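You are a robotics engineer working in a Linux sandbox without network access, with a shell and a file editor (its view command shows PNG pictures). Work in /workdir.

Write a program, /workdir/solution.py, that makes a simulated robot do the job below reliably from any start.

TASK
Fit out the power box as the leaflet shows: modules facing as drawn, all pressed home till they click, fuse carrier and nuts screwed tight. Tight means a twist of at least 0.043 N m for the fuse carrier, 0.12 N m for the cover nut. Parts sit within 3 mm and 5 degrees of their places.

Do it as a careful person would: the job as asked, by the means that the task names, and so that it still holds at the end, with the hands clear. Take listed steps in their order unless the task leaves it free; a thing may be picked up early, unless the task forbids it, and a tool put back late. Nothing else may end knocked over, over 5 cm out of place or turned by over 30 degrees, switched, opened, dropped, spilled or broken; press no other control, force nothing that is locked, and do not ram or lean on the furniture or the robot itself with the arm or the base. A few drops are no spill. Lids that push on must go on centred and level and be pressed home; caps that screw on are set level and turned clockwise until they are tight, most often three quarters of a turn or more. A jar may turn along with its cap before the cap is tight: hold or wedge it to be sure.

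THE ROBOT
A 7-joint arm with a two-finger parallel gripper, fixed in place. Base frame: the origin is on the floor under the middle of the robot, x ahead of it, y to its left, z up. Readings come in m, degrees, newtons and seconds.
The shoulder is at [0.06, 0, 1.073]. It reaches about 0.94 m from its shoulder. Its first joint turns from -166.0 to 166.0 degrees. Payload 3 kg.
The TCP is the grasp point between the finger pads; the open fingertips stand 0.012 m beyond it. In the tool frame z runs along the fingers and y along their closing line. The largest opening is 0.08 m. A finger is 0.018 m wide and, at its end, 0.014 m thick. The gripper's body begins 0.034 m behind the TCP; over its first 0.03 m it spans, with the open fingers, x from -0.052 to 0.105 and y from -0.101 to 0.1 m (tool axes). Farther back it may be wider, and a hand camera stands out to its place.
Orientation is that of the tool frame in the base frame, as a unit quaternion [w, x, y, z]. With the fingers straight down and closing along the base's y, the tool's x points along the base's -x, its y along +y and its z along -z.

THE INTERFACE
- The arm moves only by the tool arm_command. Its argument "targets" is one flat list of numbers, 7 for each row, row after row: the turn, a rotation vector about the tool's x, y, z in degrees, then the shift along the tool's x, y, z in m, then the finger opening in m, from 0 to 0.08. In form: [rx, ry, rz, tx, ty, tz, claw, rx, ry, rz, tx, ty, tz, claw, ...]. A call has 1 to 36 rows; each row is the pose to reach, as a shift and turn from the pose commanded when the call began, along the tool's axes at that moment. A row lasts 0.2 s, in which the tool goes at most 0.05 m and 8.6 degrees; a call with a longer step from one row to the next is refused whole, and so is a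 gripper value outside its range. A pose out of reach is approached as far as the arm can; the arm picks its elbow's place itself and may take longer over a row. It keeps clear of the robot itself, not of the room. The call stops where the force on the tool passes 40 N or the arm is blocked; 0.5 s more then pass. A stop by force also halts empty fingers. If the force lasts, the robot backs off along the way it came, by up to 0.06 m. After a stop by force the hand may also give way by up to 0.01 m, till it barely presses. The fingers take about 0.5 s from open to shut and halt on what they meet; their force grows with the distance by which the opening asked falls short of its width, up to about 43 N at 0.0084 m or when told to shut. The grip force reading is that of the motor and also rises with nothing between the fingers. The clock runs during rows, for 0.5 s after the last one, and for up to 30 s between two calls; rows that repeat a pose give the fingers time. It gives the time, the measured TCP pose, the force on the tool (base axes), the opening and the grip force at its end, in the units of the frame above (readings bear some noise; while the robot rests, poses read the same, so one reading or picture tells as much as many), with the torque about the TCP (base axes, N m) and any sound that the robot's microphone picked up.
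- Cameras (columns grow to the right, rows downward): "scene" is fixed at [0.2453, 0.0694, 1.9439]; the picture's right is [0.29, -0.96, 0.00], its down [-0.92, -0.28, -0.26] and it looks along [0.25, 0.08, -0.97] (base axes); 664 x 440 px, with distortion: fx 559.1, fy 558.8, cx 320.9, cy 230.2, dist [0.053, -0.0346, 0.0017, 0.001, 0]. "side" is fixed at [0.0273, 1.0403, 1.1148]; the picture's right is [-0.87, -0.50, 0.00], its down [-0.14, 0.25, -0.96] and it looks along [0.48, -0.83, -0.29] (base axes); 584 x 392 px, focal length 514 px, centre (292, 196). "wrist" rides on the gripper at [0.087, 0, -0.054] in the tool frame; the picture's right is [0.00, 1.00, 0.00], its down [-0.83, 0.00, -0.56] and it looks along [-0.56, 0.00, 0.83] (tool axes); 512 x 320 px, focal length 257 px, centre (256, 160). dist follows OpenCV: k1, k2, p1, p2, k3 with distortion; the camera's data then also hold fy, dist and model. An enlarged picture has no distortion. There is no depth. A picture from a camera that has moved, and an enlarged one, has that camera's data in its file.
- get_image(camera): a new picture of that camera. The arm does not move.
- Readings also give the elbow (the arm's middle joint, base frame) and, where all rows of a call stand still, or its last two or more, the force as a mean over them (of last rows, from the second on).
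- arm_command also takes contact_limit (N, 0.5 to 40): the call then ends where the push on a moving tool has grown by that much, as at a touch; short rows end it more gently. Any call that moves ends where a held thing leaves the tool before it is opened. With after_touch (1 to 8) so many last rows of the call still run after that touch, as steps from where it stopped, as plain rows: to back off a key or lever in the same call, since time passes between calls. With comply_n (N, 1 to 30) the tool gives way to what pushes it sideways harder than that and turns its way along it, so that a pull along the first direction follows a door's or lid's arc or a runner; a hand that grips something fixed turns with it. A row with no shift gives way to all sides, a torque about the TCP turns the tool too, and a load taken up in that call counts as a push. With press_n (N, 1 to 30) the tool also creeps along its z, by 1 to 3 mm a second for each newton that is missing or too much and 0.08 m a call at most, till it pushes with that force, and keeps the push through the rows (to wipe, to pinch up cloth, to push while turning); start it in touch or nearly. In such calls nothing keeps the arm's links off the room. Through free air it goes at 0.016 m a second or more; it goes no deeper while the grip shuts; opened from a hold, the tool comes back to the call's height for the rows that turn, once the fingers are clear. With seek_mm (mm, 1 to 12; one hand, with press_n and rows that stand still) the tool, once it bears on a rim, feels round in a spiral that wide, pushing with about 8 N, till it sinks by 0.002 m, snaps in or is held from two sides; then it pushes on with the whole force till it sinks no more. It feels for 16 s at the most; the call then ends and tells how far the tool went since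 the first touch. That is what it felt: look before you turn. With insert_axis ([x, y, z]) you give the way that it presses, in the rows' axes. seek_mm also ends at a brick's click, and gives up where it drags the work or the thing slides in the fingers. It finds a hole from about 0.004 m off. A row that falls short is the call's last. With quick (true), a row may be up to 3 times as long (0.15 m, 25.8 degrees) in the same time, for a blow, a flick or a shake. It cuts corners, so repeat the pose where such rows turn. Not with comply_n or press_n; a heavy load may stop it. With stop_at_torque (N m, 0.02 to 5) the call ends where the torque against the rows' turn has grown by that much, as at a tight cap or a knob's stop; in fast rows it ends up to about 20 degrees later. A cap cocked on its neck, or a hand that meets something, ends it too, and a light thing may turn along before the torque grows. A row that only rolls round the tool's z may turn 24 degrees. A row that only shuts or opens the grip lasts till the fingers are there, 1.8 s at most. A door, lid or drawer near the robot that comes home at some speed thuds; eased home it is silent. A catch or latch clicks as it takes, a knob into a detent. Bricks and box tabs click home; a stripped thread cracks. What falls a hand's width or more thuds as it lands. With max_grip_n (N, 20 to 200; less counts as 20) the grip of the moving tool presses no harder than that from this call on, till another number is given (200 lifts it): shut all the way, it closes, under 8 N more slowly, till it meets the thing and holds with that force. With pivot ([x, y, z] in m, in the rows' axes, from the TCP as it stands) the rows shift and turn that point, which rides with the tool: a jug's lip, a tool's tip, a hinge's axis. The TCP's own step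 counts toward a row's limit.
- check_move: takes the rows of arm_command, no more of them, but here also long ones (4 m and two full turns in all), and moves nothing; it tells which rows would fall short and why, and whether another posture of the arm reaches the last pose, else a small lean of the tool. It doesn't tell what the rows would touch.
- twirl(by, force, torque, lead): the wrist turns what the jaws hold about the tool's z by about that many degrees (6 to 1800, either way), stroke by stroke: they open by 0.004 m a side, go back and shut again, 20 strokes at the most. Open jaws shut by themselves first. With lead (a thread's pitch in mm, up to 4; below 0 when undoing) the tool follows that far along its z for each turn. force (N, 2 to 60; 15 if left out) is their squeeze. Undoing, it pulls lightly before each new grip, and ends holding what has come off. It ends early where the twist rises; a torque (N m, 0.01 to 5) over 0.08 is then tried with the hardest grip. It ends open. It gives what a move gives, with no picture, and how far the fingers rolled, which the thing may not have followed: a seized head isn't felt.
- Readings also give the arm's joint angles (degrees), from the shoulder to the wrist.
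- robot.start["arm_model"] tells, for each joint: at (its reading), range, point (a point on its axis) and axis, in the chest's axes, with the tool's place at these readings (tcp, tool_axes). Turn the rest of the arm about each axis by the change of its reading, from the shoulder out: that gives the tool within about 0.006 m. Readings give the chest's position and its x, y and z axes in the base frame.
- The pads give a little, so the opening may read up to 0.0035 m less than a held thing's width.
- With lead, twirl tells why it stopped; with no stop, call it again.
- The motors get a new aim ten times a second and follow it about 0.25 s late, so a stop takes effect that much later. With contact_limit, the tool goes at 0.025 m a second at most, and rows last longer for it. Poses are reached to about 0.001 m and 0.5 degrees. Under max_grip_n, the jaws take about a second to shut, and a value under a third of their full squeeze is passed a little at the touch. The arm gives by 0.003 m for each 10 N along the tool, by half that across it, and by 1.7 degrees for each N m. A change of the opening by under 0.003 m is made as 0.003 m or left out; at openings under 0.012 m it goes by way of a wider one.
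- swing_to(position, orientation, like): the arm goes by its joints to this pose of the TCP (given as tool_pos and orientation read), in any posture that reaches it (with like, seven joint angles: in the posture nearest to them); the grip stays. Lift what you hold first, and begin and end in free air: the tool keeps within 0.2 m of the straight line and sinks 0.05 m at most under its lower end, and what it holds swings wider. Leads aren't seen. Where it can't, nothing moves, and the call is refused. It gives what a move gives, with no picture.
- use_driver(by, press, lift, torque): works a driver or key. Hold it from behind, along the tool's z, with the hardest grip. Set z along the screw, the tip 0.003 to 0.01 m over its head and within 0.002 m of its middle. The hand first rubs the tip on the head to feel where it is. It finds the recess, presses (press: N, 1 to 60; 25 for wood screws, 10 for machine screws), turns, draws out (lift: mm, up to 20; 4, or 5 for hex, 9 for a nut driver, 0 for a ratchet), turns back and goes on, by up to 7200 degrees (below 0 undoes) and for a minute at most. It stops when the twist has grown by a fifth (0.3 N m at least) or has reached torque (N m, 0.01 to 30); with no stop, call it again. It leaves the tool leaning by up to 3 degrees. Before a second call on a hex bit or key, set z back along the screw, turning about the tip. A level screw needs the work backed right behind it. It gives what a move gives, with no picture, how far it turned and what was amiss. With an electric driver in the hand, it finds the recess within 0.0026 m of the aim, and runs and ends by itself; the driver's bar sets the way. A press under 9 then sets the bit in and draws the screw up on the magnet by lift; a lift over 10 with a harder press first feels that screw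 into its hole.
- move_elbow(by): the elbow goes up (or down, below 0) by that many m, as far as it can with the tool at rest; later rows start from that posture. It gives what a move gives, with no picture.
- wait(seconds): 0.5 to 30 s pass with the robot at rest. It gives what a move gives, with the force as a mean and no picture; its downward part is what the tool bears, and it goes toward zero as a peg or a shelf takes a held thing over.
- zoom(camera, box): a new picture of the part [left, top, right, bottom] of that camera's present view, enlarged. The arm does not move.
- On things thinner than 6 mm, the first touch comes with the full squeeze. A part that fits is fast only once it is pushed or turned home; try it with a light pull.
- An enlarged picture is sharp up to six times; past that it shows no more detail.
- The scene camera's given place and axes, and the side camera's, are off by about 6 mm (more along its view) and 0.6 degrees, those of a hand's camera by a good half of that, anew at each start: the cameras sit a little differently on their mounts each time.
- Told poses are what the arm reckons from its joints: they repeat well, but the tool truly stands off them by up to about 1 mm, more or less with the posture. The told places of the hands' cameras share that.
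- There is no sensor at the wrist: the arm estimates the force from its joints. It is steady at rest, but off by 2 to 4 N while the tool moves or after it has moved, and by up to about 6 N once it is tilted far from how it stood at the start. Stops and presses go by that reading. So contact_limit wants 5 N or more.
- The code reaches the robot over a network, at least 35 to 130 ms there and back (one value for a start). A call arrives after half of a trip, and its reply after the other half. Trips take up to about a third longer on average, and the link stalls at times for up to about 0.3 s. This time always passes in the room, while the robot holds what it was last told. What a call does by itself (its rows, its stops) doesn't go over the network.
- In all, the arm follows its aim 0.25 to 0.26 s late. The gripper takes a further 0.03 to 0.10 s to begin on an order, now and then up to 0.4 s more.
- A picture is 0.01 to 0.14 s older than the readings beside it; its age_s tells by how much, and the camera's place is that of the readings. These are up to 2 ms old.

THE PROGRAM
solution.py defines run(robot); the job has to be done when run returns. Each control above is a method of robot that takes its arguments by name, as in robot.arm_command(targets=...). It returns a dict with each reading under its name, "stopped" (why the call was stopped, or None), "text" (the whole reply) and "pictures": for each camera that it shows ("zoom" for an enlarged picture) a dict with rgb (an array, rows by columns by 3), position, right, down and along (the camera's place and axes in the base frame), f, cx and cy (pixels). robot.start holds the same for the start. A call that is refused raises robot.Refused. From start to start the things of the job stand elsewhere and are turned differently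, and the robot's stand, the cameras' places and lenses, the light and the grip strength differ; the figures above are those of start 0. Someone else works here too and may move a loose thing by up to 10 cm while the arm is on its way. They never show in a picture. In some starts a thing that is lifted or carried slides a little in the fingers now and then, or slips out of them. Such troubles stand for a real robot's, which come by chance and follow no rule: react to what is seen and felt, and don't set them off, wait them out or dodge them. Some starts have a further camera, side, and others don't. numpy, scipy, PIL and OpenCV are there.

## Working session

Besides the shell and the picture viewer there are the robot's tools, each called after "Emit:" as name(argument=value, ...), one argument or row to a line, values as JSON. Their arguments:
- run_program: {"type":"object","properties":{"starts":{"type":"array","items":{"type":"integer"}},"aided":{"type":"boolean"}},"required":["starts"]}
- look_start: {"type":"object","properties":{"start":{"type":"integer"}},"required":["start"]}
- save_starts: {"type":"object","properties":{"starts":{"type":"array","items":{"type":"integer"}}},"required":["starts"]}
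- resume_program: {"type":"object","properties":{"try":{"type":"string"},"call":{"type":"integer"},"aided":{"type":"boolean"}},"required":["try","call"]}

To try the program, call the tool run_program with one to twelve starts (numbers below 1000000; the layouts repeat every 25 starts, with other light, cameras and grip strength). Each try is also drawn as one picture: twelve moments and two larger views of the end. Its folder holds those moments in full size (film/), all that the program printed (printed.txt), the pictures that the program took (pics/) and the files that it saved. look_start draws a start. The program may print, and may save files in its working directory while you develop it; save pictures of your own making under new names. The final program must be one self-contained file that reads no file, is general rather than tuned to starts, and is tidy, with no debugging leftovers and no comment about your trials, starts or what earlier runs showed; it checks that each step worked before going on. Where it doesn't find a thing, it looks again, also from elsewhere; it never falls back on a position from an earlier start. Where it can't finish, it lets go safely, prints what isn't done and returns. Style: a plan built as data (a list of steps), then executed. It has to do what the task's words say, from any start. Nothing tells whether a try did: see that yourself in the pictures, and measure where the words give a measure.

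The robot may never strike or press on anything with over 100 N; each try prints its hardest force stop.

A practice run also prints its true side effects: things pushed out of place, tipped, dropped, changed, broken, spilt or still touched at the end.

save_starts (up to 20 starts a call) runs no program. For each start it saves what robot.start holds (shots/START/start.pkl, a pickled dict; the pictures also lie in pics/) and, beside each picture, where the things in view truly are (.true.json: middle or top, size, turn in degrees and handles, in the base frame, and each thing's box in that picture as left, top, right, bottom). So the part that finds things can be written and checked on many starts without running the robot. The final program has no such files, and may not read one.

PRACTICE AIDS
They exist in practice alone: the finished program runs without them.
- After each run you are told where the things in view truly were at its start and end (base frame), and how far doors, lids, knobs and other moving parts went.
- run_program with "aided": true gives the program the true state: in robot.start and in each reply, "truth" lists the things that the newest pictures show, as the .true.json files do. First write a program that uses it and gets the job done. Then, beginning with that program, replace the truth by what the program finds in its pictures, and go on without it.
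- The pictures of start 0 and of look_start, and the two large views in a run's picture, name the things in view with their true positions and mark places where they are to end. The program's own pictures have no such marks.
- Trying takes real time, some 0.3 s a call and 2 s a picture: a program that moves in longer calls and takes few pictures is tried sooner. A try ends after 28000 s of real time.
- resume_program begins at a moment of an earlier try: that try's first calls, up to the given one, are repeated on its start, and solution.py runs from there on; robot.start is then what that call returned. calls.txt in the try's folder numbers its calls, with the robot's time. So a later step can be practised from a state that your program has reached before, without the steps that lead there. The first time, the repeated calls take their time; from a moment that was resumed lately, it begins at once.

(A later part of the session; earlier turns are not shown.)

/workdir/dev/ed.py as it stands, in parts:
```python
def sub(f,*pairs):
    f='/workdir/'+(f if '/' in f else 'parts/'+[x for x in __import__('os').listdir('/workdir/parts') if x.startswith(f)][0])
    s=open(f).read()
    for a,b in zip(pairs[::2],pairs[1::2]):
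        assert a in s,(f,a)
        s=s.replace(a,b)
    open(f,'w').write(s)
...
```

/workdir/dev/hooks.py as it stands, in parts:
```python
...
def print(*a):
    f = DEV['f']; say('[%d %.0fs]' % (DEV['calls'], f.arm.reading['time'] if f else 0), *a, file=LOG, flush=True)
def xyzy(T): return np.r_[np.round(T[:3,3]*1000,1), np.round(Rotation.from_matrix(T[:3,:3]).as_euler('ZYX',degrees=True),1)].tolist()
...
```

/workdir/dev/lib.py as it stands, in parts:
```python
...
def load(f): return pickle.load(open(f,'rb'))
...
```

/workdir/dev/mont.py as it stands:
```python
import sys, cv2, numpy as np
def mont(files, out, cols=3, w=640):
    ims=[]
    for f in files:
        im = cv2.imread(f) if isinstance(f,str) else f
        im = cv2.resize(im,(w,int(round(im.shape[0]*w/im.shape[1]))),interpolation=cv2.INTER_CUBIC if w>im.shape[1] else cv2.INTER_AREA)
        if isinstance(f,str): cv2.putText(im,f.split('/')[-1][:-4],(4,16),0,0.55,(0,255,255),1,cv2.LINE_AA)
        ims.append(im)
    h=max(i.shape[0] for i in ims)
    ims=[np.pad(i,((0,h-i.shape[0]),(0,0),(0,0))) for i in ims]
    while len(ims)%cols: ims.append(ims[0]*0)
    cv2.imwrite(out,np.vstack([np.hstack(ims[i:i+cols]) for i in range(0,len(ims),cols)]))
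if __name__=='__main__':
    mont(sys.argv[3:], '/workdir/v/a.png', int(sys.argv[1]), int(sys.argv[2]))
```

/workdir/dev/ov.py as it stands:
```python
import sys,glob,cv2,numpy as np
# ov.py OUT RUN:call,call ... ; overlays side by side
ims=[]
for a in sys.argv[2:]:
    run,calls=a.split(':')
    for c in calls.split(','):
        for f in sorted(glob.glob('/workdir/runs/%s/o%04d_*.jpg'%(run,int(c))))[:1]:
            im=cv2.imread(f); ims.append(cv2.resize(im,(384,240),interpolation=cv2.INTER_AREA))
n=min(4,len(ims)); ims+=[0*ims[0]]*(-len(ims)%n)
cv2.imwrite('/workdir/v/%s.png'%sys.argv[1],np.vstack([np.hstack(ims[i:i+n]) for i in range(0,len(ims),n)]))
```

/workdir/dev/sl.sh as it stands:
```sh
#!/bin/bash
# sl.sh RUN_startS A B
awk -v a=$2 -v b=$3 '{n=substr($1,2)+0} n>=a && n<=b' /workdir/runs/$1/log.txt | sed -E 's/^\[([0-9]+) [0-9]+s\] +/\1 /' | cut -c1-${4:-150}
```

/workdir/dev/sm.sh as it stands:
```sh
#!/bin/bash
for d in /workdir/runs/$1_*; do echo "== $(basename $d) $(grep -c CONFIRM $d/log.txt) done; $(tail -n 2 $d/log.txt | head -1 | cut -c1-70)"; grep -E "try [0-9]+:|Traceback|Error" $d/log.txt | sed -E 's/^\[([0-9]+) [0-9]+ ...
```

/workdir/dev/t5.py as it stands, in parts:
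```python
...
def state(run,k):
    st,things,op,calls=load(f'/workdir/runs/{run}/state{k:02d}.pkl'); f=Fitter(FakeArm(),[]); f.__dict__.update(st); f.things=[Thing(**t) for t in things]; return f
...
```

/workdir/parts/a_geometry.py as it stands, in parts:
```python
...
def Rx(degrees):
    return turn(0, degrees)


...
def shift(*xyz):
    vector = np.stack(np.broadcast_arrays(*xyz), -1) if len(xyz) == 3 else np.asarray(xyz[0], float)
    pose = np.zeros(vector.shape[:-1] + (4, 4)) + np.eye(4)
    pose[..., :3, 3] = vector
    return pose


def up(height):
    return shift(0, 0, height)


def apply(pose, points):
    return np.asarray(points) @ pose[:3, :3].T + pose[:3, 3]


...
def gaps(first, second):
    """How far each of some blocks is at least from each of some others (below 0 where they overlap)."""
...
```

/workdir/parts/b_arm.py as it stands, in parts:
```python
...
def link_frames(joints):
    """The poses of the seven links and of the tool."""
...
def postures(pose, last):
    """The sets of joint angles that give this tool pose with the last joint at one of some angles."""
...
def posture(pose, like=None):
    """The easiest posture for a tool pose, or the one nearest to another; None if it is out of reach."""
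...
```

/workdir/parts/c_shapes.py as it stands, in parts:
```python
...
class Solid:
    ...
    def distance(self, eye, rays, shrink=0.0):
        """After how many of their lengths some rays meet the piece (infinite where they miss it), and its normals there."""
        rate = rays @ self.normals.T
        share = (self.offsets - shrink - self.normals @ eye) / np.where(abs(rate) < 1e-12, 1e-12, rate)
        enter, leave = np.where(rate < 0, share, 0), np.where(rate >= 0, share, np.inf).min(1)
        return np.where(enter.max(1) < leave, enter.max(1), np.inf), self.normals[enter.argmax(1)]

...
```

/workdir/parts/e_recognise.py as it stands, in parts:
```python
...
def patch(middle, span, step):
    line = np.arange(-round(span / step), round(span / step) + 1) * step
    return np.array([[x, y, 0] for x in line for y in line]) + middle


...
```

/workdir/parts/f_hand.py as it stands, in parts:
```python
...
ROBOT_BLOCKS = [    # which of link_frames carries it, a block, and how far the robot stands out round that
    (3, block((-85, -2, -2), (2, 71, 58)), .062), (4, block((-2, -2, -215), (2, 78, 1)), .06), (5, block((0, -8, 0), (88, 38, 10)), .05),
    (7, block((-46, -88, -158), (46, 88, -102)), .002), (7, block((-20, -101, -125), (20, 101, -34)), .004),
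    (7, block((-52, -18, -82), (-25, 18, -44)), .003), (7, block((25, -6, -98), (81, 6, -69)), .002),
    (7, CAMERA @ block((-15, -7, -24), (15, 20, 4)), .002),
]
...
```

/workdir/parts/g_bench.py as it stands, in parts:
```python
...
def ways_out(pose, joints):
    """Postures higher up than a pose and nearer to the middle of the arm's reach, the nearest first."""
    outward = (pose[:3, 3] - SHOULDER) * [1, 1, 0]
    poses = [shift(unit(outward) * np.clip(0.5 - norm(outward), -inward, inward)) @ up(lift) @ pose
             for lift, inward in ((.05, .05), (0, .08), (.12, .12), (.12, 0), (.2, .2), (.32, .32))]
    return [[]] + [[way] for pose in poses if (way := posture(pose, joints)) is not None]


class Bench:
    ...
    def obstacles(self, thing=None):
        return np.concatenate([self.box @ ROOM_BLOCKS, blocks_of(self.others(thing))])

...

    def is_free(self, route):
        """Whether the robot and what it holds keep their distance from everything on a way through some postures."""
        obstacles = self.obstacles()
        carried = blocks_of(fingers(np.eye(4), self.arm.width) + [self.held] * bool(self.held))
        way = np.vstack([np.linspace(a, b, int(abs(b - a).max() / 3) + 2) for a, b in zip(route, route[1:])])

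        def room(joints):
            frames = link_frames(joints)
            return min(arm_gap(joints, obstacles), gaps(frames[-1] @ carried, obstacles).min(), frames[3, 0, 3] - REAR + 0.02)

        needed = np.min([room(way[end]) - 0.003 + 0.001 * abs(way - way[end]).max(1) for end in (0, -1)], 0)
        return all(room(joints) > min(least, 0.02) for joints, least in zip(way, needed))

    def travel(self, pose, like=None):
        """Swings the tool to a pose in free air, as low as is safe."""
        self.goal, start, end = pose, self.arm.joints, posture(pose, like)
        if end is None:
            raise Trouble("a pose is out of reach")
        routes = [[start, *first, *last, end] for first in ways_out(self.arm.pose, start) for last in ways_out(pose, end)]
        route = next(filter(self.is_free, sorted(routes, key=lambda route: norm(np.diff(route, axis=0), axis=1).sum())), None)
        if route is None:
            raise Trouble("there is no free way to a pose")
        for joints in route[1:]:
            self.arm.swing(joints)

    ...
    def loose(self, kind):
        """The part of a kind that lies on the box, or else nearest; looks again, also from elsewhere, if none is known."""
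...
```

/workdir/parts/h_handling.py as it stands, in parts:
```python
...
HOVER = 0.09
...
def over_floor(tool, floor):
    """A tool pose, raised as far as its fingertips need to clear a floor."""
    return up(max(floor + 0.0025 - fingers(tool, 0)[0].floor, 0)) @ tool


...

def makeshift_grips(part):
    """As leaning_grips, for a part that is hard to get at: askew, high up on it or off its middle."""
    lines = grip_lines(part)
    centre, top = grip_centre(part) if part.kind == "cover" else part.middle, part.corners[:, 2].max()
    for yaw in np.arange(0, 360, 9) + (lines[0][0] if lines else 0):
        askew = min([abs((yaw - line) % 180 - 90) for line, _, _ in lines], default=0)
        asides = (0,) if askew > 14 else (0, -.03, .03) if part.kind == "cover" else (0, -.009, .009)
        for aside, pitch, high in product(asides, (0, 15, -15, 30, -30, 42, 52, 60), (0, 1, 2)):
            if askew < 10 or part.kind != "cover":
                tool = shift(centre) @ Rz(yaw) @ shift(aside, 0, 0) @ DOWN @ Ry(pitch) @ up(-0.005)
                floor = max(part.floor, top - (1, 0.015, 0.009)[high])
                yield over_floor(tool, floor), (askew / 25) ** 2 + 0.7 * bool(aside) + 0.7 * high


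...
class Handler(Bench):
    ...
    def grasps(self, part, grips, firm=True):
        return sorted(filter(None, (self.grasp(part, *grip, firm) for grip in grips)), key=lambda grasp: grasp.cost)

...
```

```bash
cd /workdir; dev/sm.sh 029
```

```text
== 029_start13 13 done; [1318 2376s] Not done: carrier, lens, knob, cover, nut, nut
48 socket, injected drop; 254 dimmer, injected drop; 430 main switch, the jaws missed the main switch; 712 carrier, injected drop; 830 carrier, the carrier is not to be found (x4 more)
== 029_start16 10 done; [656 1231s] Not done: charger, data, data, carrier, lens, knob, cover,
500 charger, there is no free way to a pose; 528 charger, the jaws missed the charger; 557 charger, there is no free way to a pose; 593 charger, the jaws missed the charger (x1 more); 654 charger, there is no free way to a pose
== 029_start18 19 done; [1056 2281s] The power box is fitted out.
50 socket, injected drop; 86 socket, the hand met something on its way down to the socket; 388 main switch, injected drop; 687 carrier, injected drop; 738 carrier, the carrier didn't go into its place; 830 knob, injected drop; 903 cover, injected drop; 989 nut, injected drop
== 029_start19 0 done; [361 786s] Not done: socket, switch, socket, switch, dimmer, fuse, bla
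55 socket, injected drop; 107 socket, the force on the tool changed by as much as was asked; the (x4 more)
== 029_start20 13 done; [1318 2289s] Not done: carrier, lens, knob, cover, nut, nut
82 switch, the held thing left the tool; the commanded pose is now the; 186 switch, the jaws missed the switch; 351 blank, injected drop; 623 data, injected drop; 715 carrier, injected drop; 830 carrier, the carrier is not to be found (x4 more)
== 029_start21 13 done; [1234 2225s] Not done: carrier, lens, knob, cover, nut, nut
209 dimmer, injected drop; 475 charger, injected drop; 677 carrier, injected drop; 786 carrier, the carrier is not to be found (x4 more)
== 029_start22 16 done; [1296 2078s] Not done: cover, nut, nut
48 socket, injected drop; 515 data, injected drop; 624 carrier, injected drop; 751 cover, injected drop; 798 cover, the jaws missed the cover (x2 more); 1208 cover, the hand met something on its way down to the cover (x1 more)
== 029_start24 19 done; [1092 2543s] The power box is fitted out.
231 fuse, injected drop; 525 charger, injected drop; 684 carrier, injected drop; 781 knob, injected drop; 843 cover, injected drop; 938 nut, injected drop; 963 nut, the jaws missed the nut
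```

```bash
cd /workdir; dev/sl.sh 029_start16 480 660 170 | grep -v "saw \(blank\|fuse\|lamp\|data\|lens\|nut\|knob\|carrier\|rack\|cover\)" | head -90; ls runs/029_start16 | grep -v "^[op]0" 
```

```text
480 saw charger 5039 [-225.6, -150.1, -25.0, 10.1, 0.0, 0.0] 
482 touch short by -1.0 [ 0.4  0.7 -0.6]
484 picked charger width 44.0 of 45.0 pitch -0 cost 0.3
486 in hand [0.8, 0.4, 13.3, -0.1, 0.1, 179.8] moved [-0.2  0.3 -0.2] [0.1 0.  0. ] gain 145
488 in hand [0.9, 0.4, 13.0, -0.1, 0.2, 179.8] moved [-0.1  0.1 -0.4] [ 0.   0.1 -0. ] gain 143
489 box seen [-0.2, -0.2, 0.3, 0.0, -0.0, 0.0]
491 in hand [1.0, 0.5, 13.5, -0.1, 0.3, 179.8] moved [-0.1  0.   0.5] [-0.   0.1  0. ] gain 139
492 box seen [-0.2, -0.4, 0.1, 0.0, -0.1, 0.0]
493 touch short by 14.6 [-1.   1.8  2. ]
494 press 15  [-0.2  0.2 -8.4] [-3.8 -0.7 17.6]
495 > arm_command  | snap
495 press 22  [ 0.1  0.1 -5.4] [-5.  -0.7 19.1]
497 ease [-5.  -0.7 19.1] [-1.4 -0.1  8.8] 0.0
500 box seen [-0.1, -0.0, 0.1, 0.0, -0.0, -0.0]
500 CONFIRM charger 5874 (np.True_, np.True_) [-0.3  0.2 -0.2] [ 0.  -0.2 -0. ]
500 STEP 10 charger real 1361
500 charger, try 1: there is no free way to a pose
500 WITHDRAW None 0.0519 [12.2, -39.4, 99.9, -0.3, 0.3, 180.0]
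519 saw charger 2562 [-280.2, 268.5, -33.8, -106.6, -80.9, -0.9] 
523 SURVEY () missing []
523 STEP 10 charger real 1435
525 saw charger 4312 [-282.4, 268.7, -33.8, 72.9, 81.1, 0.1] 
527 touch short by 0.5 [-0.4  0.6 -0.9]
528 charger, try 2: the jaws missed the charger
528 WITHDRAW None 0.0 [-288.1, 252.4, -13.6, 72.8, -51.9, -180.0]
546 saw charger 4615 [-280.2, 268.9, -33.8, 72.0, 81.0, -0.4] 
549 saw charger 302 [121.1, 5.7, -34.2, 179.4, 81.0, -0.4] REJECTED
550 saw charger 209 [111.4, -59.1, -25.1, 179.6, -0.0, -0.0] REJECTED
557 SURVEY () missing []
557 STEP 10 charger real 1536
557 charger, try 3: there is no free way to a pose
557 WITHDRAW None 0.0797 [-202.0, -32.8, 455.0, -89.9, -19.3, -179.6]
571 saw charger 327 [126.1, -8.1, -34.2, 4.3, -81.0, 0.3] REJECTED
572 saw charger 174 [-62.3, 77.3, -32.9, 90.1, -0.1, -180.0] REJECTED
574 saw charger 319 [118.4, -57.7, -25.1, -0.2, 0.0, 0.0] REJECTED
575 saw charger 173 [-61.0, 77.2, -32.9, 90.0, -0.1, -180.0] REJECTED
576 saw charger 406 [116.9, 21.9, -25.0, 174.2, -0.0, -0.0] REJECTED
583 saw charger 5013 [-280.7, 268.7, -33.8, 72.7, 80.9, 0.2] 
587 SURVEY () missing []
587 STEP 10 charger real 1636
590 saw charger 4288 [-282.4, 268.8, -33.8, 73.3, 81.0, 0.2] 
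592 touch short by 0.5 [-1.5 -0.9  0.7]
593 charger, try 4: the jaws missed the charger
593 WITHDRAW None 0.0 [-288.0, 252.4, -12.7, 73.1, -52.2, -179.8]
615 saw charger 2719 [-280.1, 268.6, -33.8, 73.4, 81.0, 0.7] 
618 SURVEY () missing []
618 STEP 10 charger real 1739
621 saw charger 3978 [-282.3, 269.0, -33.8, 73.9, 81.1, 0.2] 
623 touch short by 0.7 [ 0.9 -0.5  0.3]
624 charger, try 5: the jaws missed the charger
624 WITHDRAW None 0.0 [-282.6, 261.2, -12.9, 82.3, -60.1, -179.8]
642 saw charger 5402 [-292.3, 274.0, -33.8, 79.0, 81.0, -1.0] 
643 saw charger 164 [-84.8, 77.0, -32.9, 90.2, -0.1, -180.0] REJECTED
646 saw charger 314 [121.0, 5.9, -34.2, 179.2, 81.0, -0.4] REJECTED
647 saw charger 167 [-39.3, 77.0, -32.9, 90.0, -0.0, -180.0] REJECTED
654 SURVEY () missing []
654 STEP 10 charger real 1871
654 charger, try 6: there is no free way to a pose
654 WITHDRAW None 0.0798 [-199.9, -32.0, 455.0, -89.9, -19.3, 180.0]
656 Not done: charger, data, data, carrier, lens, knob, cover, nut, nut
656 END real 1885
calls.txt
film
film.png
log.txt
pics
printed.txt
solution.py
state00.pkl
state01.pkl
state02.pkl
state03.pkl
state04.pkl
state05.pkl
state06.pkl
state07.pkl
state08.pkl
state09.pkl
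state10.pkl
```

```bash
cd /workdir; python dev/ov.py a 029_start16:519,525,583,590,621,642; ls runs/029_start16 | grep -E "^o05(2|8|9)"; cat dev/t5.py; cat dev/lib.py; cat dev/ed.py
```

```text
o0520_saw.jpg
o0523_saw.jpg
o0525_saw.jpg
o0581_saw.jpg
o0582_saw.jpg
o0583_saw.jpg
o0584_saw.jpg
o0585_saw.jpg
o0590_saw.jpg
o0599_saw.jpg
exec(open('/workdir/dev/lib.py').read())
class FakeArm:
    def __init__(s): s.pose=shift(.4,0,1)@DOWN; s.width=.08; s.joints=posture(s.pose)
def state(run,k):
    st,things,op,calls=load(f'/workdir/runs/{run}/state{k:02d}.pkl'); f=Fitter(FakeArm(),[]); f.__dict__.update(st); f.things=[Thing(**t) for t in things]; return f
def pitch(T): return round(np.degrees(np.arctan2(T[2,0],-T[2,2])))
if __name__=='__main__':
    f=state('017_start1',13); p=f.loose('carrier'); p.pose=shift(p.pose[:3,3])@Rz(heading(p.pose[:,2]))@Ry(p.tilt)
    t=time.time(); g,r=f.regrasp(p); print(g.width,g.opening,pitch(g.tool),g.cost,xyzy(inv(f.box)@r),time.time()-t)
    p.pose=r; t=time.time(); g=f.final_grasp(p,f.box@PLAN[13].place); print(g.width,pitch(g.tool),g.cost,time.time()-t)
import glob, json, pickle, sys, time, os
for f in sorted(glob.glob('/workdir/parts/*.py')): exec(compile(open(f).read(), f, 'exec'))
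sys.path.insert(0,'/workdir/dev')
from mont import mont
np.set_printoptions(suppress=True, linewidth=200, precision=3)
def load(f): return pickle.load(open(f,'rb'))
def draw(view, items, scale=1, screens=(), text=''):
    im = cv2.resize(np.uint8(view.rgb[:,:,::-1]), None, fx=scale, fy=scale, interpolation=cv2.INTER_CUBIC)
    for solids, pose in items:
        px = outline(solids, pose, view, screens)[1]
        for p in (px+0.5)*scale-0.5: cv2.circle(im, tuple(np.round(p*16).astype(int)), 16, (255,0,255), -1, cv2.LINE_AA, 4)
    cv2.putText(im,text,(4,24),0,.9,(0,255,255),2)
    return im
def xyzy(T): return np.r_[np.round(T[:3,3]*1000,1), np.round(Rotation.from_matrix(T[:3,:3]).as_euler('ZYX',degrees=True),1)].tolist()
def short(n): return {'cover plate':'cover','dimmer knob':'knob','lamp lens':'lens'}.get(n,n.replace(' module',''))
def sub(f,*pairs):
    f='/workdir/'+(f if '/' in f else 'parts/'+[x for x in __import__('os').listdir('/workdir/parts') if x.startswith(f)][0])
    s=open(f).read()
    for a,b in zip(pairs[::2],pairs[1::2]):
        assert a in s,(f,a)
        s=s.replace(a,b)
    open(f,'w').write(s)
def between(f,a,b,new):
    f='/workdir/'+(f if '/' in f else 'parts/'+[x for x in __import__('os').listdir('/workdir/parts') if x.startswith(f)][0])
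    s=open(f).read(); i=s.index(a); j=s.index(b,i+1) if b else len(s)
    open(f,'w').write(s[:i]+new+s[j:])
```

View /workdir/v/a.png

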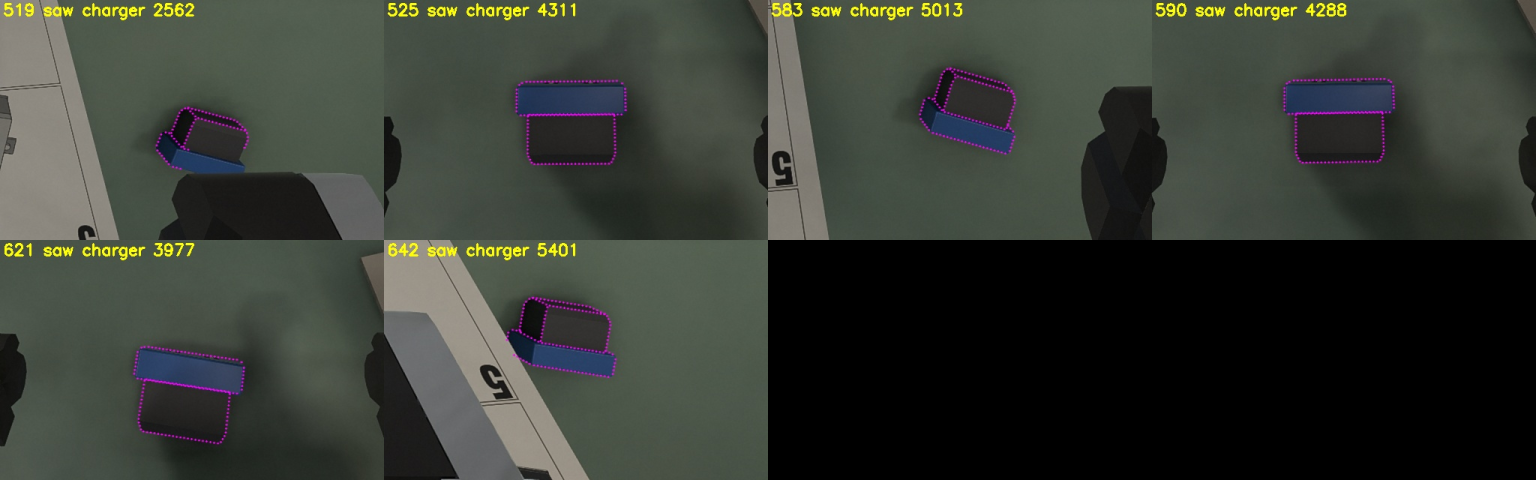

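```bash
cd /workdir; grep "saw charger" runs/029_start16/log.txt | head -8; python - <<'E'
import json,glob,numpy as np
for s in range(40):
    best={}
    for f in glob.glob(f'/workdir/shots/{s}/**/*.true.json',recursive=True):
        d=json.load(open(f))
        for t in (d if isinstance(d,list) else d.get('things',d)):
            p=t.get('middle') or t.get('top')
            best[(t['name'],round(p[0],2),round(p[1],2))]=p
    r=sorted([(round(np.hypot(p[0]-.06,p[1]),3),k[0],p) for k,p in best.items() if any(w in k[0] for w in ('module','knob','lens','cover','nut','carrier'))],reverse=True)
    if s<25: print(s,[(a,b[:8],round(p[2],3)) for a,b,p in r[:3]], 'min',r[-1][:2])
E
```

```text
[26 37s]    saw charger 7416 [-301.9, -202.4, -34.1, -153.6, -81.1, -0.0] 
[40 73s]    saw charger 5058 [-280.9, 268.5, -33.8, 73.1, 80.9, 0.4] 
[183 345s]    saw charger 7436 [-302.0, -202.2, -34.1, 26.6, 81.1, 0.2] 
[209 413s]    saw charger 5002 [-280.7, 267.9, -33.8, -107.0, -80.9, -0.5] 
[467 854s]    saw charger 6993 [-303.2, -203.8, -34.1, 27.0, 80.9, 0.5] 
[478 873s]    saw charger 4557 [-225.0, -149.8, -25.0, -169.7, -0.0, -0.1] 
[480 876s]    saw charger 5039 [-225.6, -150.1, -25.0, 10.1, 0.0, 0.0] 
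[519 933s]    saw charger 2562 [-280.2, 268.5, -33.8, -106.6, -80.9, -0.9] Traceback (most recent call last):
  File "<stdin>", line 8, in <module>
TypeError: 'NoneType' object is not subscriptable
```

```bash
cd /workdir; f=$(find shots/16 -name "*scene*.true.json" | head -1); python -c "
import json;d=json.load(open('$f'))
for t in (d if isinstance(d,list) else d.get('things',d)): print({k:v for k,v in t.items() if k not in('box','handles')})
" | cut -c1-200
```

```text
{'name': 'cover plate', 'centre': [0.589, -0.289, 0.753], 'size': [0.244, 0.164, 0.026], 'yaw': 74.0, 'tilt': 0, 'foot_top_z': [0.74, 0.766]}
{'name': 'socket module', 'centre': [0.69, 0.468, 0.756], 'size': [0.045, 0.045, 0.032], 'yaw': -172.0, 'tilt': 0, 'foot_top_z': [0.74, 0.772]}
{'name': 'switch module', 'centre': [0.464, 0.048, 0.75], 'size': [0.022, 0.045, 0.036], 'yaw': 179.0, 'tilt': 81, 'foot_top_z': [0.737, 0.764]}
{'name': 'socket module', 'centre': [0.557, 0.458, 0.756], 'size': [0.045, 0.045, 0.032], 'yaw': 105.0, 'tilt': 0, 'foot_top_z': [0.74, 0.772]}
{'name': 'switch module', 'centre': [0.483, 0.441, 0.75], 'size': [0.022, 0.045, 0.036], 'yaw': 128.0, 'tilt': 81, 'foot_top_z': [0.737, 0.764]}
{'name': 'dimmer module', 'centre': [0.534, 0.292, 0.76], 'size': [0.045, 0.045, 0.041], 'yaw': 73.0, 'tilt': 0, 'foot_top_z': [0.74, 0.781]}
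{'name': 'fuse module', 'centre': [0.546, 0.634, 0.751], 'size': [0.022, 0.045, 0.032], 'yaw': 62.0, 'tilt': 90, 'foot_top_z': [0.74, 0.762]}
{'name': 'blank module', 'centre': [0.455, 0.298, 0.75], 'size': [0.022, 0.045, 0.032], 'yaw': 31.0, 'tilt': 81, 'foot_top_z': [0.737, 0.763]}
{'name': 'main switch module', 'centre': [0.383, 0.274, 0.75], 'size': [0.022, 0.045, 0.036], 'yaw': 8.0, 'tilt': 81, 'foot_top_z': [0.737, 0.764]}
{'name': 'lamp module', 'centre': [0.612, 0.258, 0.751], 'size': [0.022, 0.045, 0.038], 'yaw': 54.0, 'tilt': 91, 'foot_top_z': [0.74, 0.762]}
{'name': 'charger module', 'centre': [0.859, 0.383, 0.75], 'size': [0.022, 0.045, 0.032], 'yaw': 163.0, 'tilt': 81, 'foot_top_z': [0.737, 0.763]}
{'name': 'charger module', 'centre': [0.389, 0.406, 0.75], 'size': [0.022, 0.045, 0.032], 'yaw': 116.0, 'tilt': 81, 'foot_top_z': [0.737, 0.763]}
{'name': 'data module', 'centre': [0.439, 0.522, 0.75], 'size': [0.022, 0.045, 0.032], 'yaw': 47.0, 'tilt': 81, 'foot_top_z': [0.737, 0.763]}
{'name': 'data module', 'centre': [0.664, 0.357, 0.75], 'size': [0.022, 0.045, 0.032], 'yaw': 55.0, 'tilt': 81, 'foot_top_z': [0.737, 0.763]}
{'name': 'dimmer knob', 'centre': [0.4, -0.141, 0.776], 'size': [0.024, 0.024, 0.016], 'yaw': -170.0, 'tilt': 0, 'foot_top_z': [0.768, 0.784]}
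{'name': 'lamp lens', 'centre': [0.408, -0.185, 0.774], 'size': [0.014, 0.014, 0.013], 'yaw': -170.0, 'tilt': 0, 'foot_top_z': [0.768, 0.781]}
```

```bash
cd /workdir; python - <<'E'
import json,glob,numpy as np
for s in range(40):
    best={}
    for f in glob.glob(f'/workdir/shots/{s}/**/*.true.json',recursive=True):
        d=json.load(open(f))
        for t in (d if isinstance(d,list) else d.get('things',d)):
            p=t.get('centre')
            if p: best[(t['name'],round(p[0],2),round(p[1],2))]=p,t['tilt']
    r=sorted([(round(np.hypot(p[0]-.06,p[1]),3),k[0],p,tl) for k,(p,tl) in best.items() if any(w in k[0] for w in ('module','knob','lens','cover','nut','carrier'))],reverse=True)
    print(s,[(float(a),b[:8],tl) for a,b,p,tl in r[:3]], 'min',float(r[-1][0]),r[-1][1][:8])
E
python - <<'E'
import pickle,numpy as np
for s in (16,17,18,19):
    d=pickle.load(open(f'/workdir/shots/{s}/start.pkl','rb')); print(d['chest position'], d['arm_model'] if s==16 else '')
E
```

```text
0 [(0.856, 'charger ', 81), (0.792, 'switch m', 81), (0.714, 'cover pl', 0)] min 0.343 blank mo
1 [(0.769, 'dimmer m', 0), (0.662, 'data mod', 81), (0.649, 'charger ', 81)] min 0.284 fuse mod
2 [(0.787, 'dimmer m', 0), (0.786, 'cover pl', 0), (0.772, 'charger ', 81)] min 0.385 data mod
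3 [(0.874, 'fuse mod', 90), (0.728, 'charger ', 81), (0.685, 'switch m', 81)] min 0.375 dimmer k
4 [(0.793, 'socket m', 0), (0.763, 'dimmer m', 0), (0.707, 'switch m', 81)] min 0.336 lamp mod
5 [(0.877, 'dimmer m', 0), (0.789, 'cover pl', 0), (0.769, 'data mod', 81)] min 0.425 socket m
6 [(0.816, 'socket m', 0), (0.771, 'data mod', 81), (0.693, 'switch m', 81)] min 0.384 main swi
7 [(0.688, 'dimmer m', 0), (0.651, 'switch m', 81), (0.637, 'cover pl', 0)] min 0.328 switch m
8 [(0.791, 'data mod', 81), (0.782, 'charger ', 81), (0.781, 'blank mo', 81)] min 0.444 lamp mod
9 [(0.867, 'dimmer m', 0), (0.799, 'socket m', 0), (0.748, 'main swi', 81)] min 0.394 switch m
10 [(0.859, 'socket m', 0), (0.747, 'switch m', 81), (0.678, 'charger ', 81)] min 0.331 lamp mod
11 [(0.7, 'dimmer m', 0), (0.593, 'switch m', 81), (0.586, 'cover pl', 0)] min 0.253 data mod
12 [(0.739, 'cover pl', 0), (0.722, 'lamp mod', 81), (0.718, 'main swi', 81)] min 0.328 switch m
13 [(0.866, 'dimmer m', 0), (0.797, 'lamp mod', 81), (0.778, 'data mod', 81)] min 0.438 socket m
14 [(0.89, 'fuse mod', 90), (0.813, 'dimmer m', 0), (0.8, 'data mod', 81)] min 0.378 socket m
15 [(0.857, 'socket m', 0), (0.781, 'socket m', 0), (0.759, 'blank mo', 81)] min 0.293 dimmer k
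16 [(0.886, 'charger ', 81), (0.799, 'fuse mod', 90), (0.785, 'socket m', 0)] min 0.368 dimmer k
17 [(0.859, 'lamp mod', 81), (0.829, 'main swi', 81), (0.751, 'charger ', 81)] min 0.441 charger 
18 [(0.824, 'data mod', 81), (0.804, 'lamp mod', 81), (0.755, 'socket m', 0)] min 0.452 socket m
19 [(0.718, 'fuse mod', 90), (0.708, 'socket m', 0), (0.638, 'cover pl', 0)] min 0.283 charger 
20 [(0.856, 'switch m', 81), (0.775, 'dimmer m', 0), (0.762, 'socket m', 0)] min 0.347 main swi
21 [(0.835, 'switch m', 81), (0.831, 'socket m', 0), (0.823, 'main swi', 81)] min 0.359 switch m
22 [(0.691, 'cover pl', 0), (0.644, 'dimmer m', 0), (0.599, 'switch m', 81)] min 0.226 lamp mod
23 [(0.889, 'dimmer m', 0), (0.831, 'charger ', 81), (0.798, 'main swi', 81)] min 0.436 socket m
24 [(0.87, 'dimmer m', 0), (0.861, 'main swi', 81), (0.816, 'switch m', 81)] min 0.336 dimmer k
25 [(0.856, 'charger ', 81), (0.792, 'switch m', 81), (0.714, 'cover pl', 0)] min 0.343 blank mo
26 [(0.769, 'dimmer m', 0), (0.662, 'data mod', 81), (0.649, 'charger ', 81)] min 0.284 fuse mod
27 [(0.787, 'dimmer m', 0), (0.787, 'cover pl', 0), (0.773, 'charger ', 81)] min 0.385 data mod
28 [(0.874, 'fuse mod', 90), (0.727, 'charger ', 81), (0.685, 'switch m', 81)] min 0.375 dimmer k
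29 [(0.793, 'socket m', 0), (0.763, 'dimmer m', 0), (0.707, 'switch m', 81)] min 0.336 lamp mod
30 [(0.877, 'dimmer m', 0), (0.789, 'cover pl', 0), (0.769, 'data mod', 81)] min 0.425 socket m
31 [(0.816, 'socket m', 0), (0.771, 'data mod', 81), (0.693, 'switch m', 81)] min 0.384 main swi
32 [(0.688, 'dimmer m', 0), (0.651, 'switch m', 81), (0.637, 'cover pl', 0)] min 0.328 switch m
33 [(0.791, 'data mod', 81), (0.782, 'charger ', 81), (0.781, 'blank mo', 81)] min 0.444 lamp mod
34 [(0.867, 'dimmer m', 0), (0.799, 'socket m', 0), (0.748, 'main swi', 81)] min 0.394 switch m
35 [(0.859, 'socket m', 0), (0.747, 'switch m', 81), (0.678, 'charger ', 81)] min 0.331 lamp mod
36 [(0.7, 'dimmer m', 0), (0.593, 'switch m', 81), (0.586, 'cover pl', 0)] min 0.253 data mod
37 [(0.739, 'cover pl', 0), (0.722, 'lamp mod', 81), (0.717, 'main swi', 81)] min 0.328 switch m
38 [(0.866, 'dimmer m', 0), (0.797, 'lamp mod', 81), (0.778, 'data mod', 81)] min 0.438 socket m
39 [(0.89, 'fuse mod', 90), (0.812, 'dimmer m', 0), (0.801, 'data mod', 81)] min 0.378 socket m
[0.0001, -0.0, 1.0731] {'at': [-7.96, -34.89, -1.12, 155.14, -0.79, 59.84, -8.53], 'range': [[-164.0, 164.0], [-99.0, 99.0], [-164.0, 164.0], [6.0, 174.0], [-164.0, 164.0], [-33.0, 179.0], [-209.0, 119.0]], 'point': [[0.06, 0.0, 0.0], [0.06, 0.0, 0.0], [-0.119, 0.025, 0.2592], [-0.0522, 0.0141, 0.3064], [0.3168, -0.0422, 0.1841], [0.3168, -0.0422, 0.1841], [0.4036, -0.0552, 0.077]], 'axis': [[0.0, 0.0, 1.0], [0.1384, 0.9904, 0.0], [-0.5664, 0.0792, 0.8203], [0.1543, 0.988, 0.0112], [0.8542, -0.1277, -0.5039], [0.1474, 0.9891, -0.0007], [-0.0019, -0.0005, -1.0]], 'slides': [False, False, False, False, False, False, False], 'tcp': [0.4034, -0.0553, -0.023], 'tool_axes': [[-1.0, -0.001, 0.0019], [-0.001, 1.0, -0.0005], [-0.0019, -0.0005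, -1.0]]}
[-0.0002, -0.0002, 1.073] 
[-0.0002, -0.0001, 1.0727] 
[-0.0, -0.0, 1.0731] 
```

```bash
cd /workdir; ls runs | sed -E 's/_start.*//' | uniq -c | tail -12; for s in 3 5 14 23 24 9 13; do for d in runs/02[2-9]_start$s; do [ -f $d/log.txt ] && echo "$d $(grep -c ' CONFIRM' $d/log.txt) $(grep -E 'picked .* pitch (4|5|6)[0-9] cost ([3-9]|1[0-9])\.' $d/log.txt | cut -d' ' -f4- | tr '\n' ';' | cut -c1-250)"; done; done
cat > dev/t13.py <<'E'
exec(open('/workdir/dev/t5.py').read().split("if __name__")[0])
f=state('029_start16',10); p=f.loose('charger'); print(xyzy(p.pose))
f.arm.pose=f.box@shift(.0122,-.0394,.0999)@Rx(180); f.arm.joints=posture(f.arm.pose); f.arm.width=.052
t=time.time(); G=f.grasps(p,makeshift_grips(p),firm=False); print(len(G),time.time()-t)
for g in G[:25]: print(round(g.cost,2),xyzy(g.tool),round(g.width*1000),g.above.round())
g=G[0]; end=posture(up(HOVER)@g.tool,g.above); start=f.arm.joints
for a in ways_out(f.arm.pose,start)[:3]:
  for b in ways_out(up(HOVER)@g.tool,end):
    print(f.is_free([start,*a,*b,end]),[x.round() for x in b])
E
OMP_NUM_THREADS=1 python dev/t13.py
```

```text
      1 018
      1 019
      1 020
      1 021
      1 022
      8 023
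     10 024
      1 025
     10 026
     10 027
      6 028
      8 029
runs/023_start3 5 
runs/024_start3 19 
runs/023_start5 3 
runs/024_start5 19 
runs/024_start14 19  picked main switch width 21.8 of 22.0 pitch 60 cost 3.9;
runs/024_start23 19 
runs/024_start24 13 
runs/025_start24 0 
runs/029_start24 19 
runs/023_start9 5 
runs/024_start9 19 
runs/028_start9 0 
runs/026_start13 2 
runs/027_start13 3 
runs/029_start13 13 
[860.7, 380.3, 750.2, 162.6, -80.9, -0.2]
16 1.5994038581848145
3.69 [844.5, 381.8, 756.8, -8.6, -42.0, 180.0] 46 [  36.   69.  -16.   55.  -28.   27. -115.]
4.01 [852.8, 380.5, 764.9, -8.6, -52.0, 180.0] 46 [ 39.  70. -22.  56. -42.  22. -98.]
4.36 [843.9, 381.9, 756.3, -8.6, -52.0, 180.0] 46 [ 38.  69. -20.  58. -48.  22. -94.]
4.51 [844.5, 381.8, 765.4, -8.6, -42.0, 180.0] 46 [  35.   68.  -13.   55.  -32.   29. -114.]
4.52 [843.9, 381.9, 764.9, -8.6, -52.0, 180.0] 46 [ 36.  67. -15.  58. -54.  24. -92.]
4.52 [844.6, 385.4, 770.9, -17.6, -52.0, 180.0] 45 [ 40.  70. -20.  53. -43.  34. -92.]
4.83 [852.8, 380.5, 770.9, -8.6, -52.0, 180.0] 46 [ 37.  69. -18.  56. -47.  24. -97.]
5.01 [852.4, 380.6, 770.3, -8.6, -60.0, 180.0] 46 [ 40.  70. -25.  57. -59.  21. -80.]
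5.05 [853.4, 380.5, 771.4, -8.6, -42.0, 180.0] 46 [  36.   70.  -16.   52.  -25.   29. -118.]
5.32 [843.9, 381.9, 770.9, -8.6, -52.0, 180.0] 46 [ 37.  66. -18.  59. -50.  23. -94.]
5.32 [844.6, 385.4, 764.9, -17.6, -52.0, 180.0] 45 [ 44.  72. -28.  53. -34.  31. -96.]
5.33 [844.5, 381.8, 771.4, -8.6, -42.0, 180.0] 46 [  34.   67.  -12.   56.  -33.   29. -114.]
5.48 [843.5, 382.0, 770.3, -8.6, -60.0, 180.0] 46 [ 42.  68. -25.  60. -62.  21. -78.]
5.74 [844.2, 385.5, 770.3, -17.6, -60.0, 180.0] 45 [ 41.  70. -21.  54. -58.  33. -79.]
5.87 [843.5, 382.0, 764.3, -8.6, -60.0, 180.0] 46 [ 39.  68. -21.  59. -66.  22. -76.]
6.97 [852.4, 380.6, 764.3, -8.6, -60.0, 180.0] 46 [ 39.  70. -22.  56. -63.  23. -79.]
False []
False [array([  43.,   52.,  -21.,   80.,  -31.,   20., -110.])]
False [array([  47.,   54.,  -26.,   87.,  -35.,   13., -103.])]
False [array([  47.,   34.,  -23.,  100.,  -41.,   19., -104.])]
False [array([  36.,   56.,  -14.,   60.,  -27.,   34., -121.])]
False [array([  49.,   13.,  -23.,  116.,  -50.,   24., -102.])]
False [array([  34.,  -16.,   -4.,  133.,  -46.,   37., -110.])]
False []
False [array([  43.,   52.,  -21.,   80.,  -31.,   20., -110.])]
False [array([  47.,   54.,  -26.,   87.,  -35.,   13., -103.])]
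False [array([  47.,   34.,  -23.,  100.,  -41.,   19., -104.])]
False [array([  36.,   56.,  -14.,   60.,  -27.,   34., -121.])]
False [array([  49.,   13.,  -23.,  116.,  -50.,   24., -102.])]
False [array([  34.,  -16.,   -4.,  133.,  -46.,   37., -110.])]
False []
False [array([  43.,   52.,  -21.,   80.,  -31.,   20., -110.])]
False [array([  47.,   54.,  -26.,   87.,  -35.,   13., -103.])]
False [array([  47.,   34.,  -23.,  100.,  -41.,   19., -104.])]
False [array([  36.,   56.,  -14.,   60.,  -27.,   34., -121.])]
False [array([  49.,   13.,  -23.,  116.,  -50.,   24., -102.])]
False [array([  34.,  -16.,   -4.,  133.,  -46.,   37., -110.])]
```

```bash
cd /workdir; cat >> dev/t13.py <<'E'
obs=f.obstacles()
names=['table','wall','b1','b2']+[t.kind for t in f.things for _ in t.blocks]
def detail(j):
    frames=link_frames(j); blocks=np.array([frames[i]@s for i,s,_ in ROBOT_BLOCKS]); G=gaps(blocks,obs)-np.array([p for _,_,p in ROBOT_BLOCKS])[:,None]
    i,k=np.unravel_index(G.argmin(),G.shape); return int(i),names[k],round(G.min()*1000)
print([ (t.kind,xyzy(inv(f.box)@t.pose)) for t in f.things if t.kind in('leaflet','easel')])
for g in G[:3]:
    end=posture(up(HOVER)@g.tool,g.above); print('low',detail(posture(g.tool,end)),'end',detail(end))
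    for b in ways_out(up(HOVER)@g.tool,end)[1:]:
        print([detail(j) for j in np.linspace(end,b[0],6)])
E
OMP_NUM_THREADS=1 python dev/t13.py | tail -24; python - <<'E'
import cv2,glob
a=cv2.imread(glob.glob('/workdir/shots/16/pics/*scene.png')[0]); cv2.imwrite('/workdir/v/a.png',cv2.resize(a,None,fx=1.5,fy=1.5))
E
```

```text
False [array([  49.,   13.,  -23.,  116.,  -50.,   24., -102.])]
False [array([  34.,  -16.,   -4.,  133.,  -46.,   37., -110.])]
[('leaflet', [40.0, 145.0, -45.0, 6.0, 0.0, 60.0]), ('easel', [40.0, 145.0, -45.0, 6.0, 0.0, 0.0])]
low (4, 'leaflet', 10) end (4, 'leaflet', 2)
[(4, 'leaflet', 2), (4, 'leaflet', -1), (4, 'leaflet', 0), (4, 'leaflet', 12), (4, 'leaflet', 25), (4, 'leaflet', 38)]
[(4, 'leaflet', 2), (4, 'leaflet', 0), (4, 'leaflet', -2), (4, 'leaflet', 9), (4, 'leaflet', 22), (4, 'leaflet', 35)]
[(4, 'leaflet', 2), (4, 'leaflet', 3), (4, 'leaflet', 31), (7, 'leaflet', 57), (7, 'leaflet', 83), (7, 'leaflet', 114)]
[(4, 'leaflet', 2), (4, 'leaflet', 1), (4, 'leaflet', 0), (4, 'leaflet', 11), (4, 'leaflet', 24), (4, 'leaflet', 36)]
[(4, 'leaflet', 2), (4, 'leaflet', 20), (7, 'leaflet', 67), (7, 'leaflet', 110), (7, 'leaflet', 160), (7, 'leaflet', 210)]
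[(4, 'leaflet', 2), (4, 'leaflet', 37), (4, 'leaflet', 110), (4, 'leaflet', 198), (7, 'leaflet', 275), (5, 'lamp', 360)]
low (1, 'data', 3) end (4, 'leaflet', 2)
[(4, 'leaflet', 2), (4, 'leaflet', -1), (4, 'leaflet', 2), (4, 'leaflet', 14), (4, 'leaflet', 27), (4, 'leaflet', 40)]
[(4, 'leaflet', 2), (4, 'leaflet', 1), (4, 'leaflet', 0), (4, 'leaflet', 11), (4, 'leaflet', 24), (4, 'leaflet', 37)]
[(4, 'leaflet', 2), (4, 'leaflet', 6), (4, 'leaflet', 35), (4, 'leaflet', 64), (4, 'leaflet', 94), (4, 'leaflet', 124)]
[(4, 'leaflet', 2), (4, 'leaflet', 0), (4, 'leaflet', 1), (4, 'leaflet', 13), (4, 'leaflet', 25), (4, 'leaflet', 38)]
[(4, 'leaflet', 2), (4, 'leaflet', 24), (4, 'leaflet', 72), (4, 'leaflet', 121), (4, 'leaflet', 171), (4, 'leaflet', 221)]
[(4, 'leaflet', 2), (4, 'leaflet', 37), (4, 'leaflet', 112), (4, 'leaflet', 200), (4, 'leaflet', 287), (5, 'dimmer', 353)]
low (5, 'table', 0) end (4, 'leaflet', 3)
[(4, 'leaflet', 3), (4, 'leaflet', 0), (4, 'leaflet', 6), (4, 'leaflet', 18), (4, 'leaflet', 30), (4, 'leaflet', 43)]
[(4, 'leaflet', 3), (4, 'leaflet', 2), (4, 'leaflet', 4), (4, 'leaflet', 15), (4, 'leaflet', 27), (4, 'leaflet', 40)]
[(4, 'leaflet', 3), (4, 'leaflet', 9), (4, 'leaflet', 38), (4, 'leaflet', 67), (4, 'leaflet', 97), (4, 'leaflet', 128)]
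[(4, 'leaflet', 3), (4, 'leaflet', 2), (4, 'leaflet', 5), (4, 'leaflet', 16), (4, 'leaflet', 29), (4, 'leaflet', 41)]
[(4, 'leaflet', 3), (4, 'leaflet', 27), (4, 'leaflet', 75), (4, 'leaflet', 124), (4, 'leaflet', 173), (4, 'leaflet', 224)]
[(4, 'leaflet', 3), (4, 'leaflet', 42), (4, 'leaflet', 114), (4, 'leaflet', 202), (4, 'leaflet', 290), (5, 'dimmer', 345)]
```

View /workdir/v/a.png

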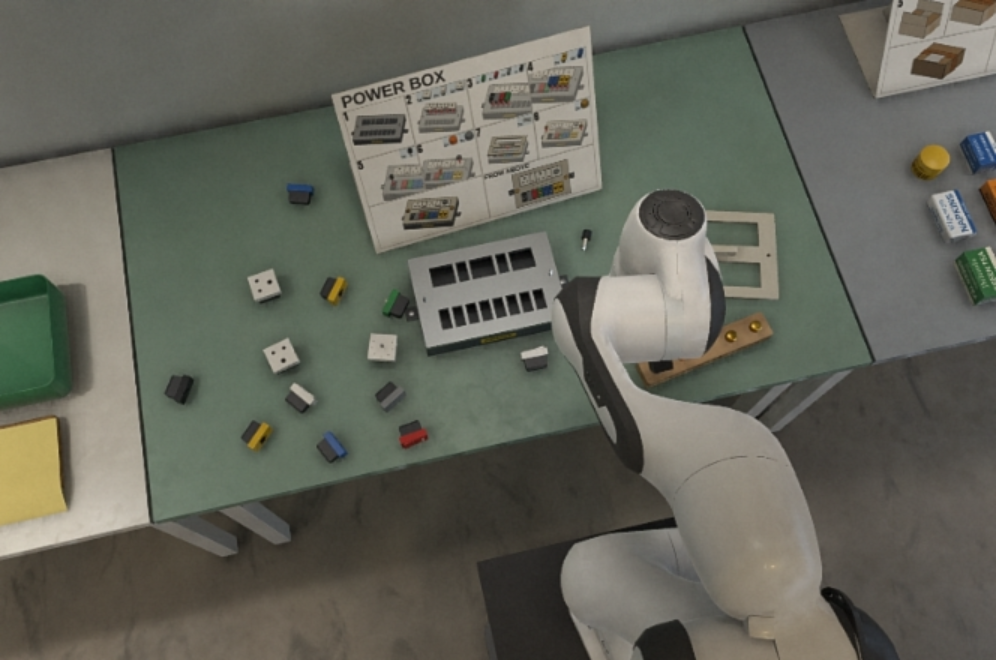

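```bash
cd /workdir; cat > /tmp/e.py <<'E'
exec(open('/workdir/dev/ed.py').read())
sub('h_','''def makeshift_grips(part):''','''def bite(part, tool):
    """What share of a finger's pad lies over the part."""
    local = inv(part.pose) @ tool
    eye = apply(local, [0, 1, 0])
    rays = apply(local, patch([0, 0.003, 0], 0.008, 0.002)[:, [0, 2, 1]]) - eye
    return np.isfinite([solid.distance(eye, rays)[0] for solid in part.solids if not solid.flat]).any(0).mean()


def makeshift_grips(part):''',
'''                floor = max(part.floor, top - (1, 0.015, 0.009)[high])
                yield over_floor(tool, floor), (askew / 25) ** 2 + 0.7 * bool(aside) + 0.7 * high
''','''                tool = over_floor(tool, max(part.floor, top - (1, 0.015, 0.009)[high]))
                if (share := bite(part, tool)) > 0.12:
                    yield tool, (askew / 25) ** 2 + 0.5 * bool(aside) + 0.3 * high + 0.4 / share
''',
'''(0, -.009, .009)''','''(0, -.009, .009, -.015, .015)''')
sub('g_','''    def is_free(self, route):
        """Whether the robot and what it holds keep their distance from everything on a way through some postures."""''',
'''    def is_free(self, route, growth):
        """Whether robot and load keep clear on a way through some postures; from its ends the room asked grows by degrees."""''',
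'''0.003 + 0.001 * abs''','''0.003 + growth * abs''',
'''        route = next(filter(self.is_free, sorted(routes, key=lambda route: norm(np.diff(route, axis=0), axis=1).sum())), None)
''','''        routes.sort(key=lambda route: norm(np.diff(route, axis=0), axis=1).sum())
        route = next((route for growth in (0.001, 0.0003) for route in routes if self.is_free(route, growth)), None)
''')
E
python /tmp/e.py; sed -i 's/f.is_free(\[start,\*a,\*b,end\])/f.is_free([start,*a,*b,end],.0003)/' dev/t13.py; OMP_NUM_THREADS=1 python dev/t13.py | head -36
```

```text
[860.7, 380.3, 750.2, 162.6, -80.9, -0.2]
10 2.2687160968780518
4.12 [844.5, 381.8, 756.8, -8.6, -42.0, 180.0] 46 [  36.   69.  -16.   55.  -28.   27. -115.]
4.31 [838.6, 382.7, 756.8, -8.6, -42.0, 180.0] 46 [  35.   67.  -14.   57.  -33.   27. -112.]
4.82 [843.9, 381.9, 756.3, -8.6, -52.0, 180.0] 46 [ 38.  69. -20.  58. -48.  22. -94.]
5.12 [838.0, 382.8, 756.3, -8.6, -52.0, 180.0] 46 [ 39.  67. -21.  60. -49.  21. -92.]
5.16 [852.8, 380.5, 764.9, -8.6, -52.0, 180.0] 46 [ 39.  70. -22.  56. -42.  22. -98.]
7.15 [844.5, 381.8, 765.4, -8.6, -42.0, 180.0] 46 [  35.   68.  -13.   55.  -32.   29. -114.]
7.16 [843.9, 381.9, 764.9, -8.6, -52.0, 180.0] 46 [ 36.  67. -15.  58. -54.  24. -92.]
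7.92 [852.4, 380.6, 764.3, -8.6, -60.0, 180.0] 46 [ 39.  70. -22.  56. -63.  23. -79.]
7.96 [844.6, 385.4, 764.9, -17.6, -52.0, 180.0] 45 [ 44.  72. -28.  53. -34.  31. -96.]
8.21 [843.5, 382.0, 764.3, -8.6, -60.0, 180.0] 46 [ 39.  68. -21.  59. -66.  22. -76.]
False []
False [array([  43.,   52.,  -21.,   80.,  -31.,   20., -110.])]
False [array([  47.,   54.,  -26.,   87.,  -35.,   13., -103.])]
False [array([  47.,   34.,  -23.,  100.,  -41.,   19., -104.])]
False [array([  36.,   56.,  -14.,   60.,  -27.,   34., -121.])]
False [array([  49.,   13.,  -23.,  116.,  -50.,   24., -102.])]
False [array([  34.,  -16.,   -4.,  133.,  -46.,   37., -110.])]
False []
False [array([  43.,   52.,  -21.,   80.,  -31.,   20., -110.])]
False [array([  47.,   54.,  -26.,   87.,  -35.,   13., -103.])]
False [array([  47.,   34.,  -23.,  100.,  -41.,   19., -104.])]
False [array([  36.,   56.,  -14.,   60.,  -27.,   34., -121.])]
False [array([  49.,   13.,  -23.,  116.,  -50.,   24., -102.])]
False [array([  34.,  -16.,   -4.,  133.,  -46.,   37., -110.])]
False []
False [array([  43.,   52.,  -21.,   80.,  -31.,   20., -110.])]
False [array([  47.,   54.,  -26.,   87.,  -35.,   13., -103.])]
False [array([  47.,   34.,  -23.,  100.,  -41.,   19., -104.])]
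False [array([  36.,   56.,  -14.,   60.,  -27.,   34., -121.])]
False [array([  49.,   13.,  -23.,  116.,  -50.,   24., -102.])]
False [array([  34.,  -16.,   -4.,  133.,  -46.,   37., -110.])]
[('leaflet', [40.0, 145.0, -45.0, 6.0, 0.0, 60.0]), ('easel', [40.0, 145.0, -45.0, 6.0, 0.0, 0.0])]
low (4, 'leaflet', 10) end (4, 'leaflet', 2)
[(4, 'leaflet', 2), (4, 'leaflet', -1), (4, 'leaflet', 0), (4, 'leaflet', 12), (4, 'leaflet', 25), (4, 'leaflet', 38)]
```

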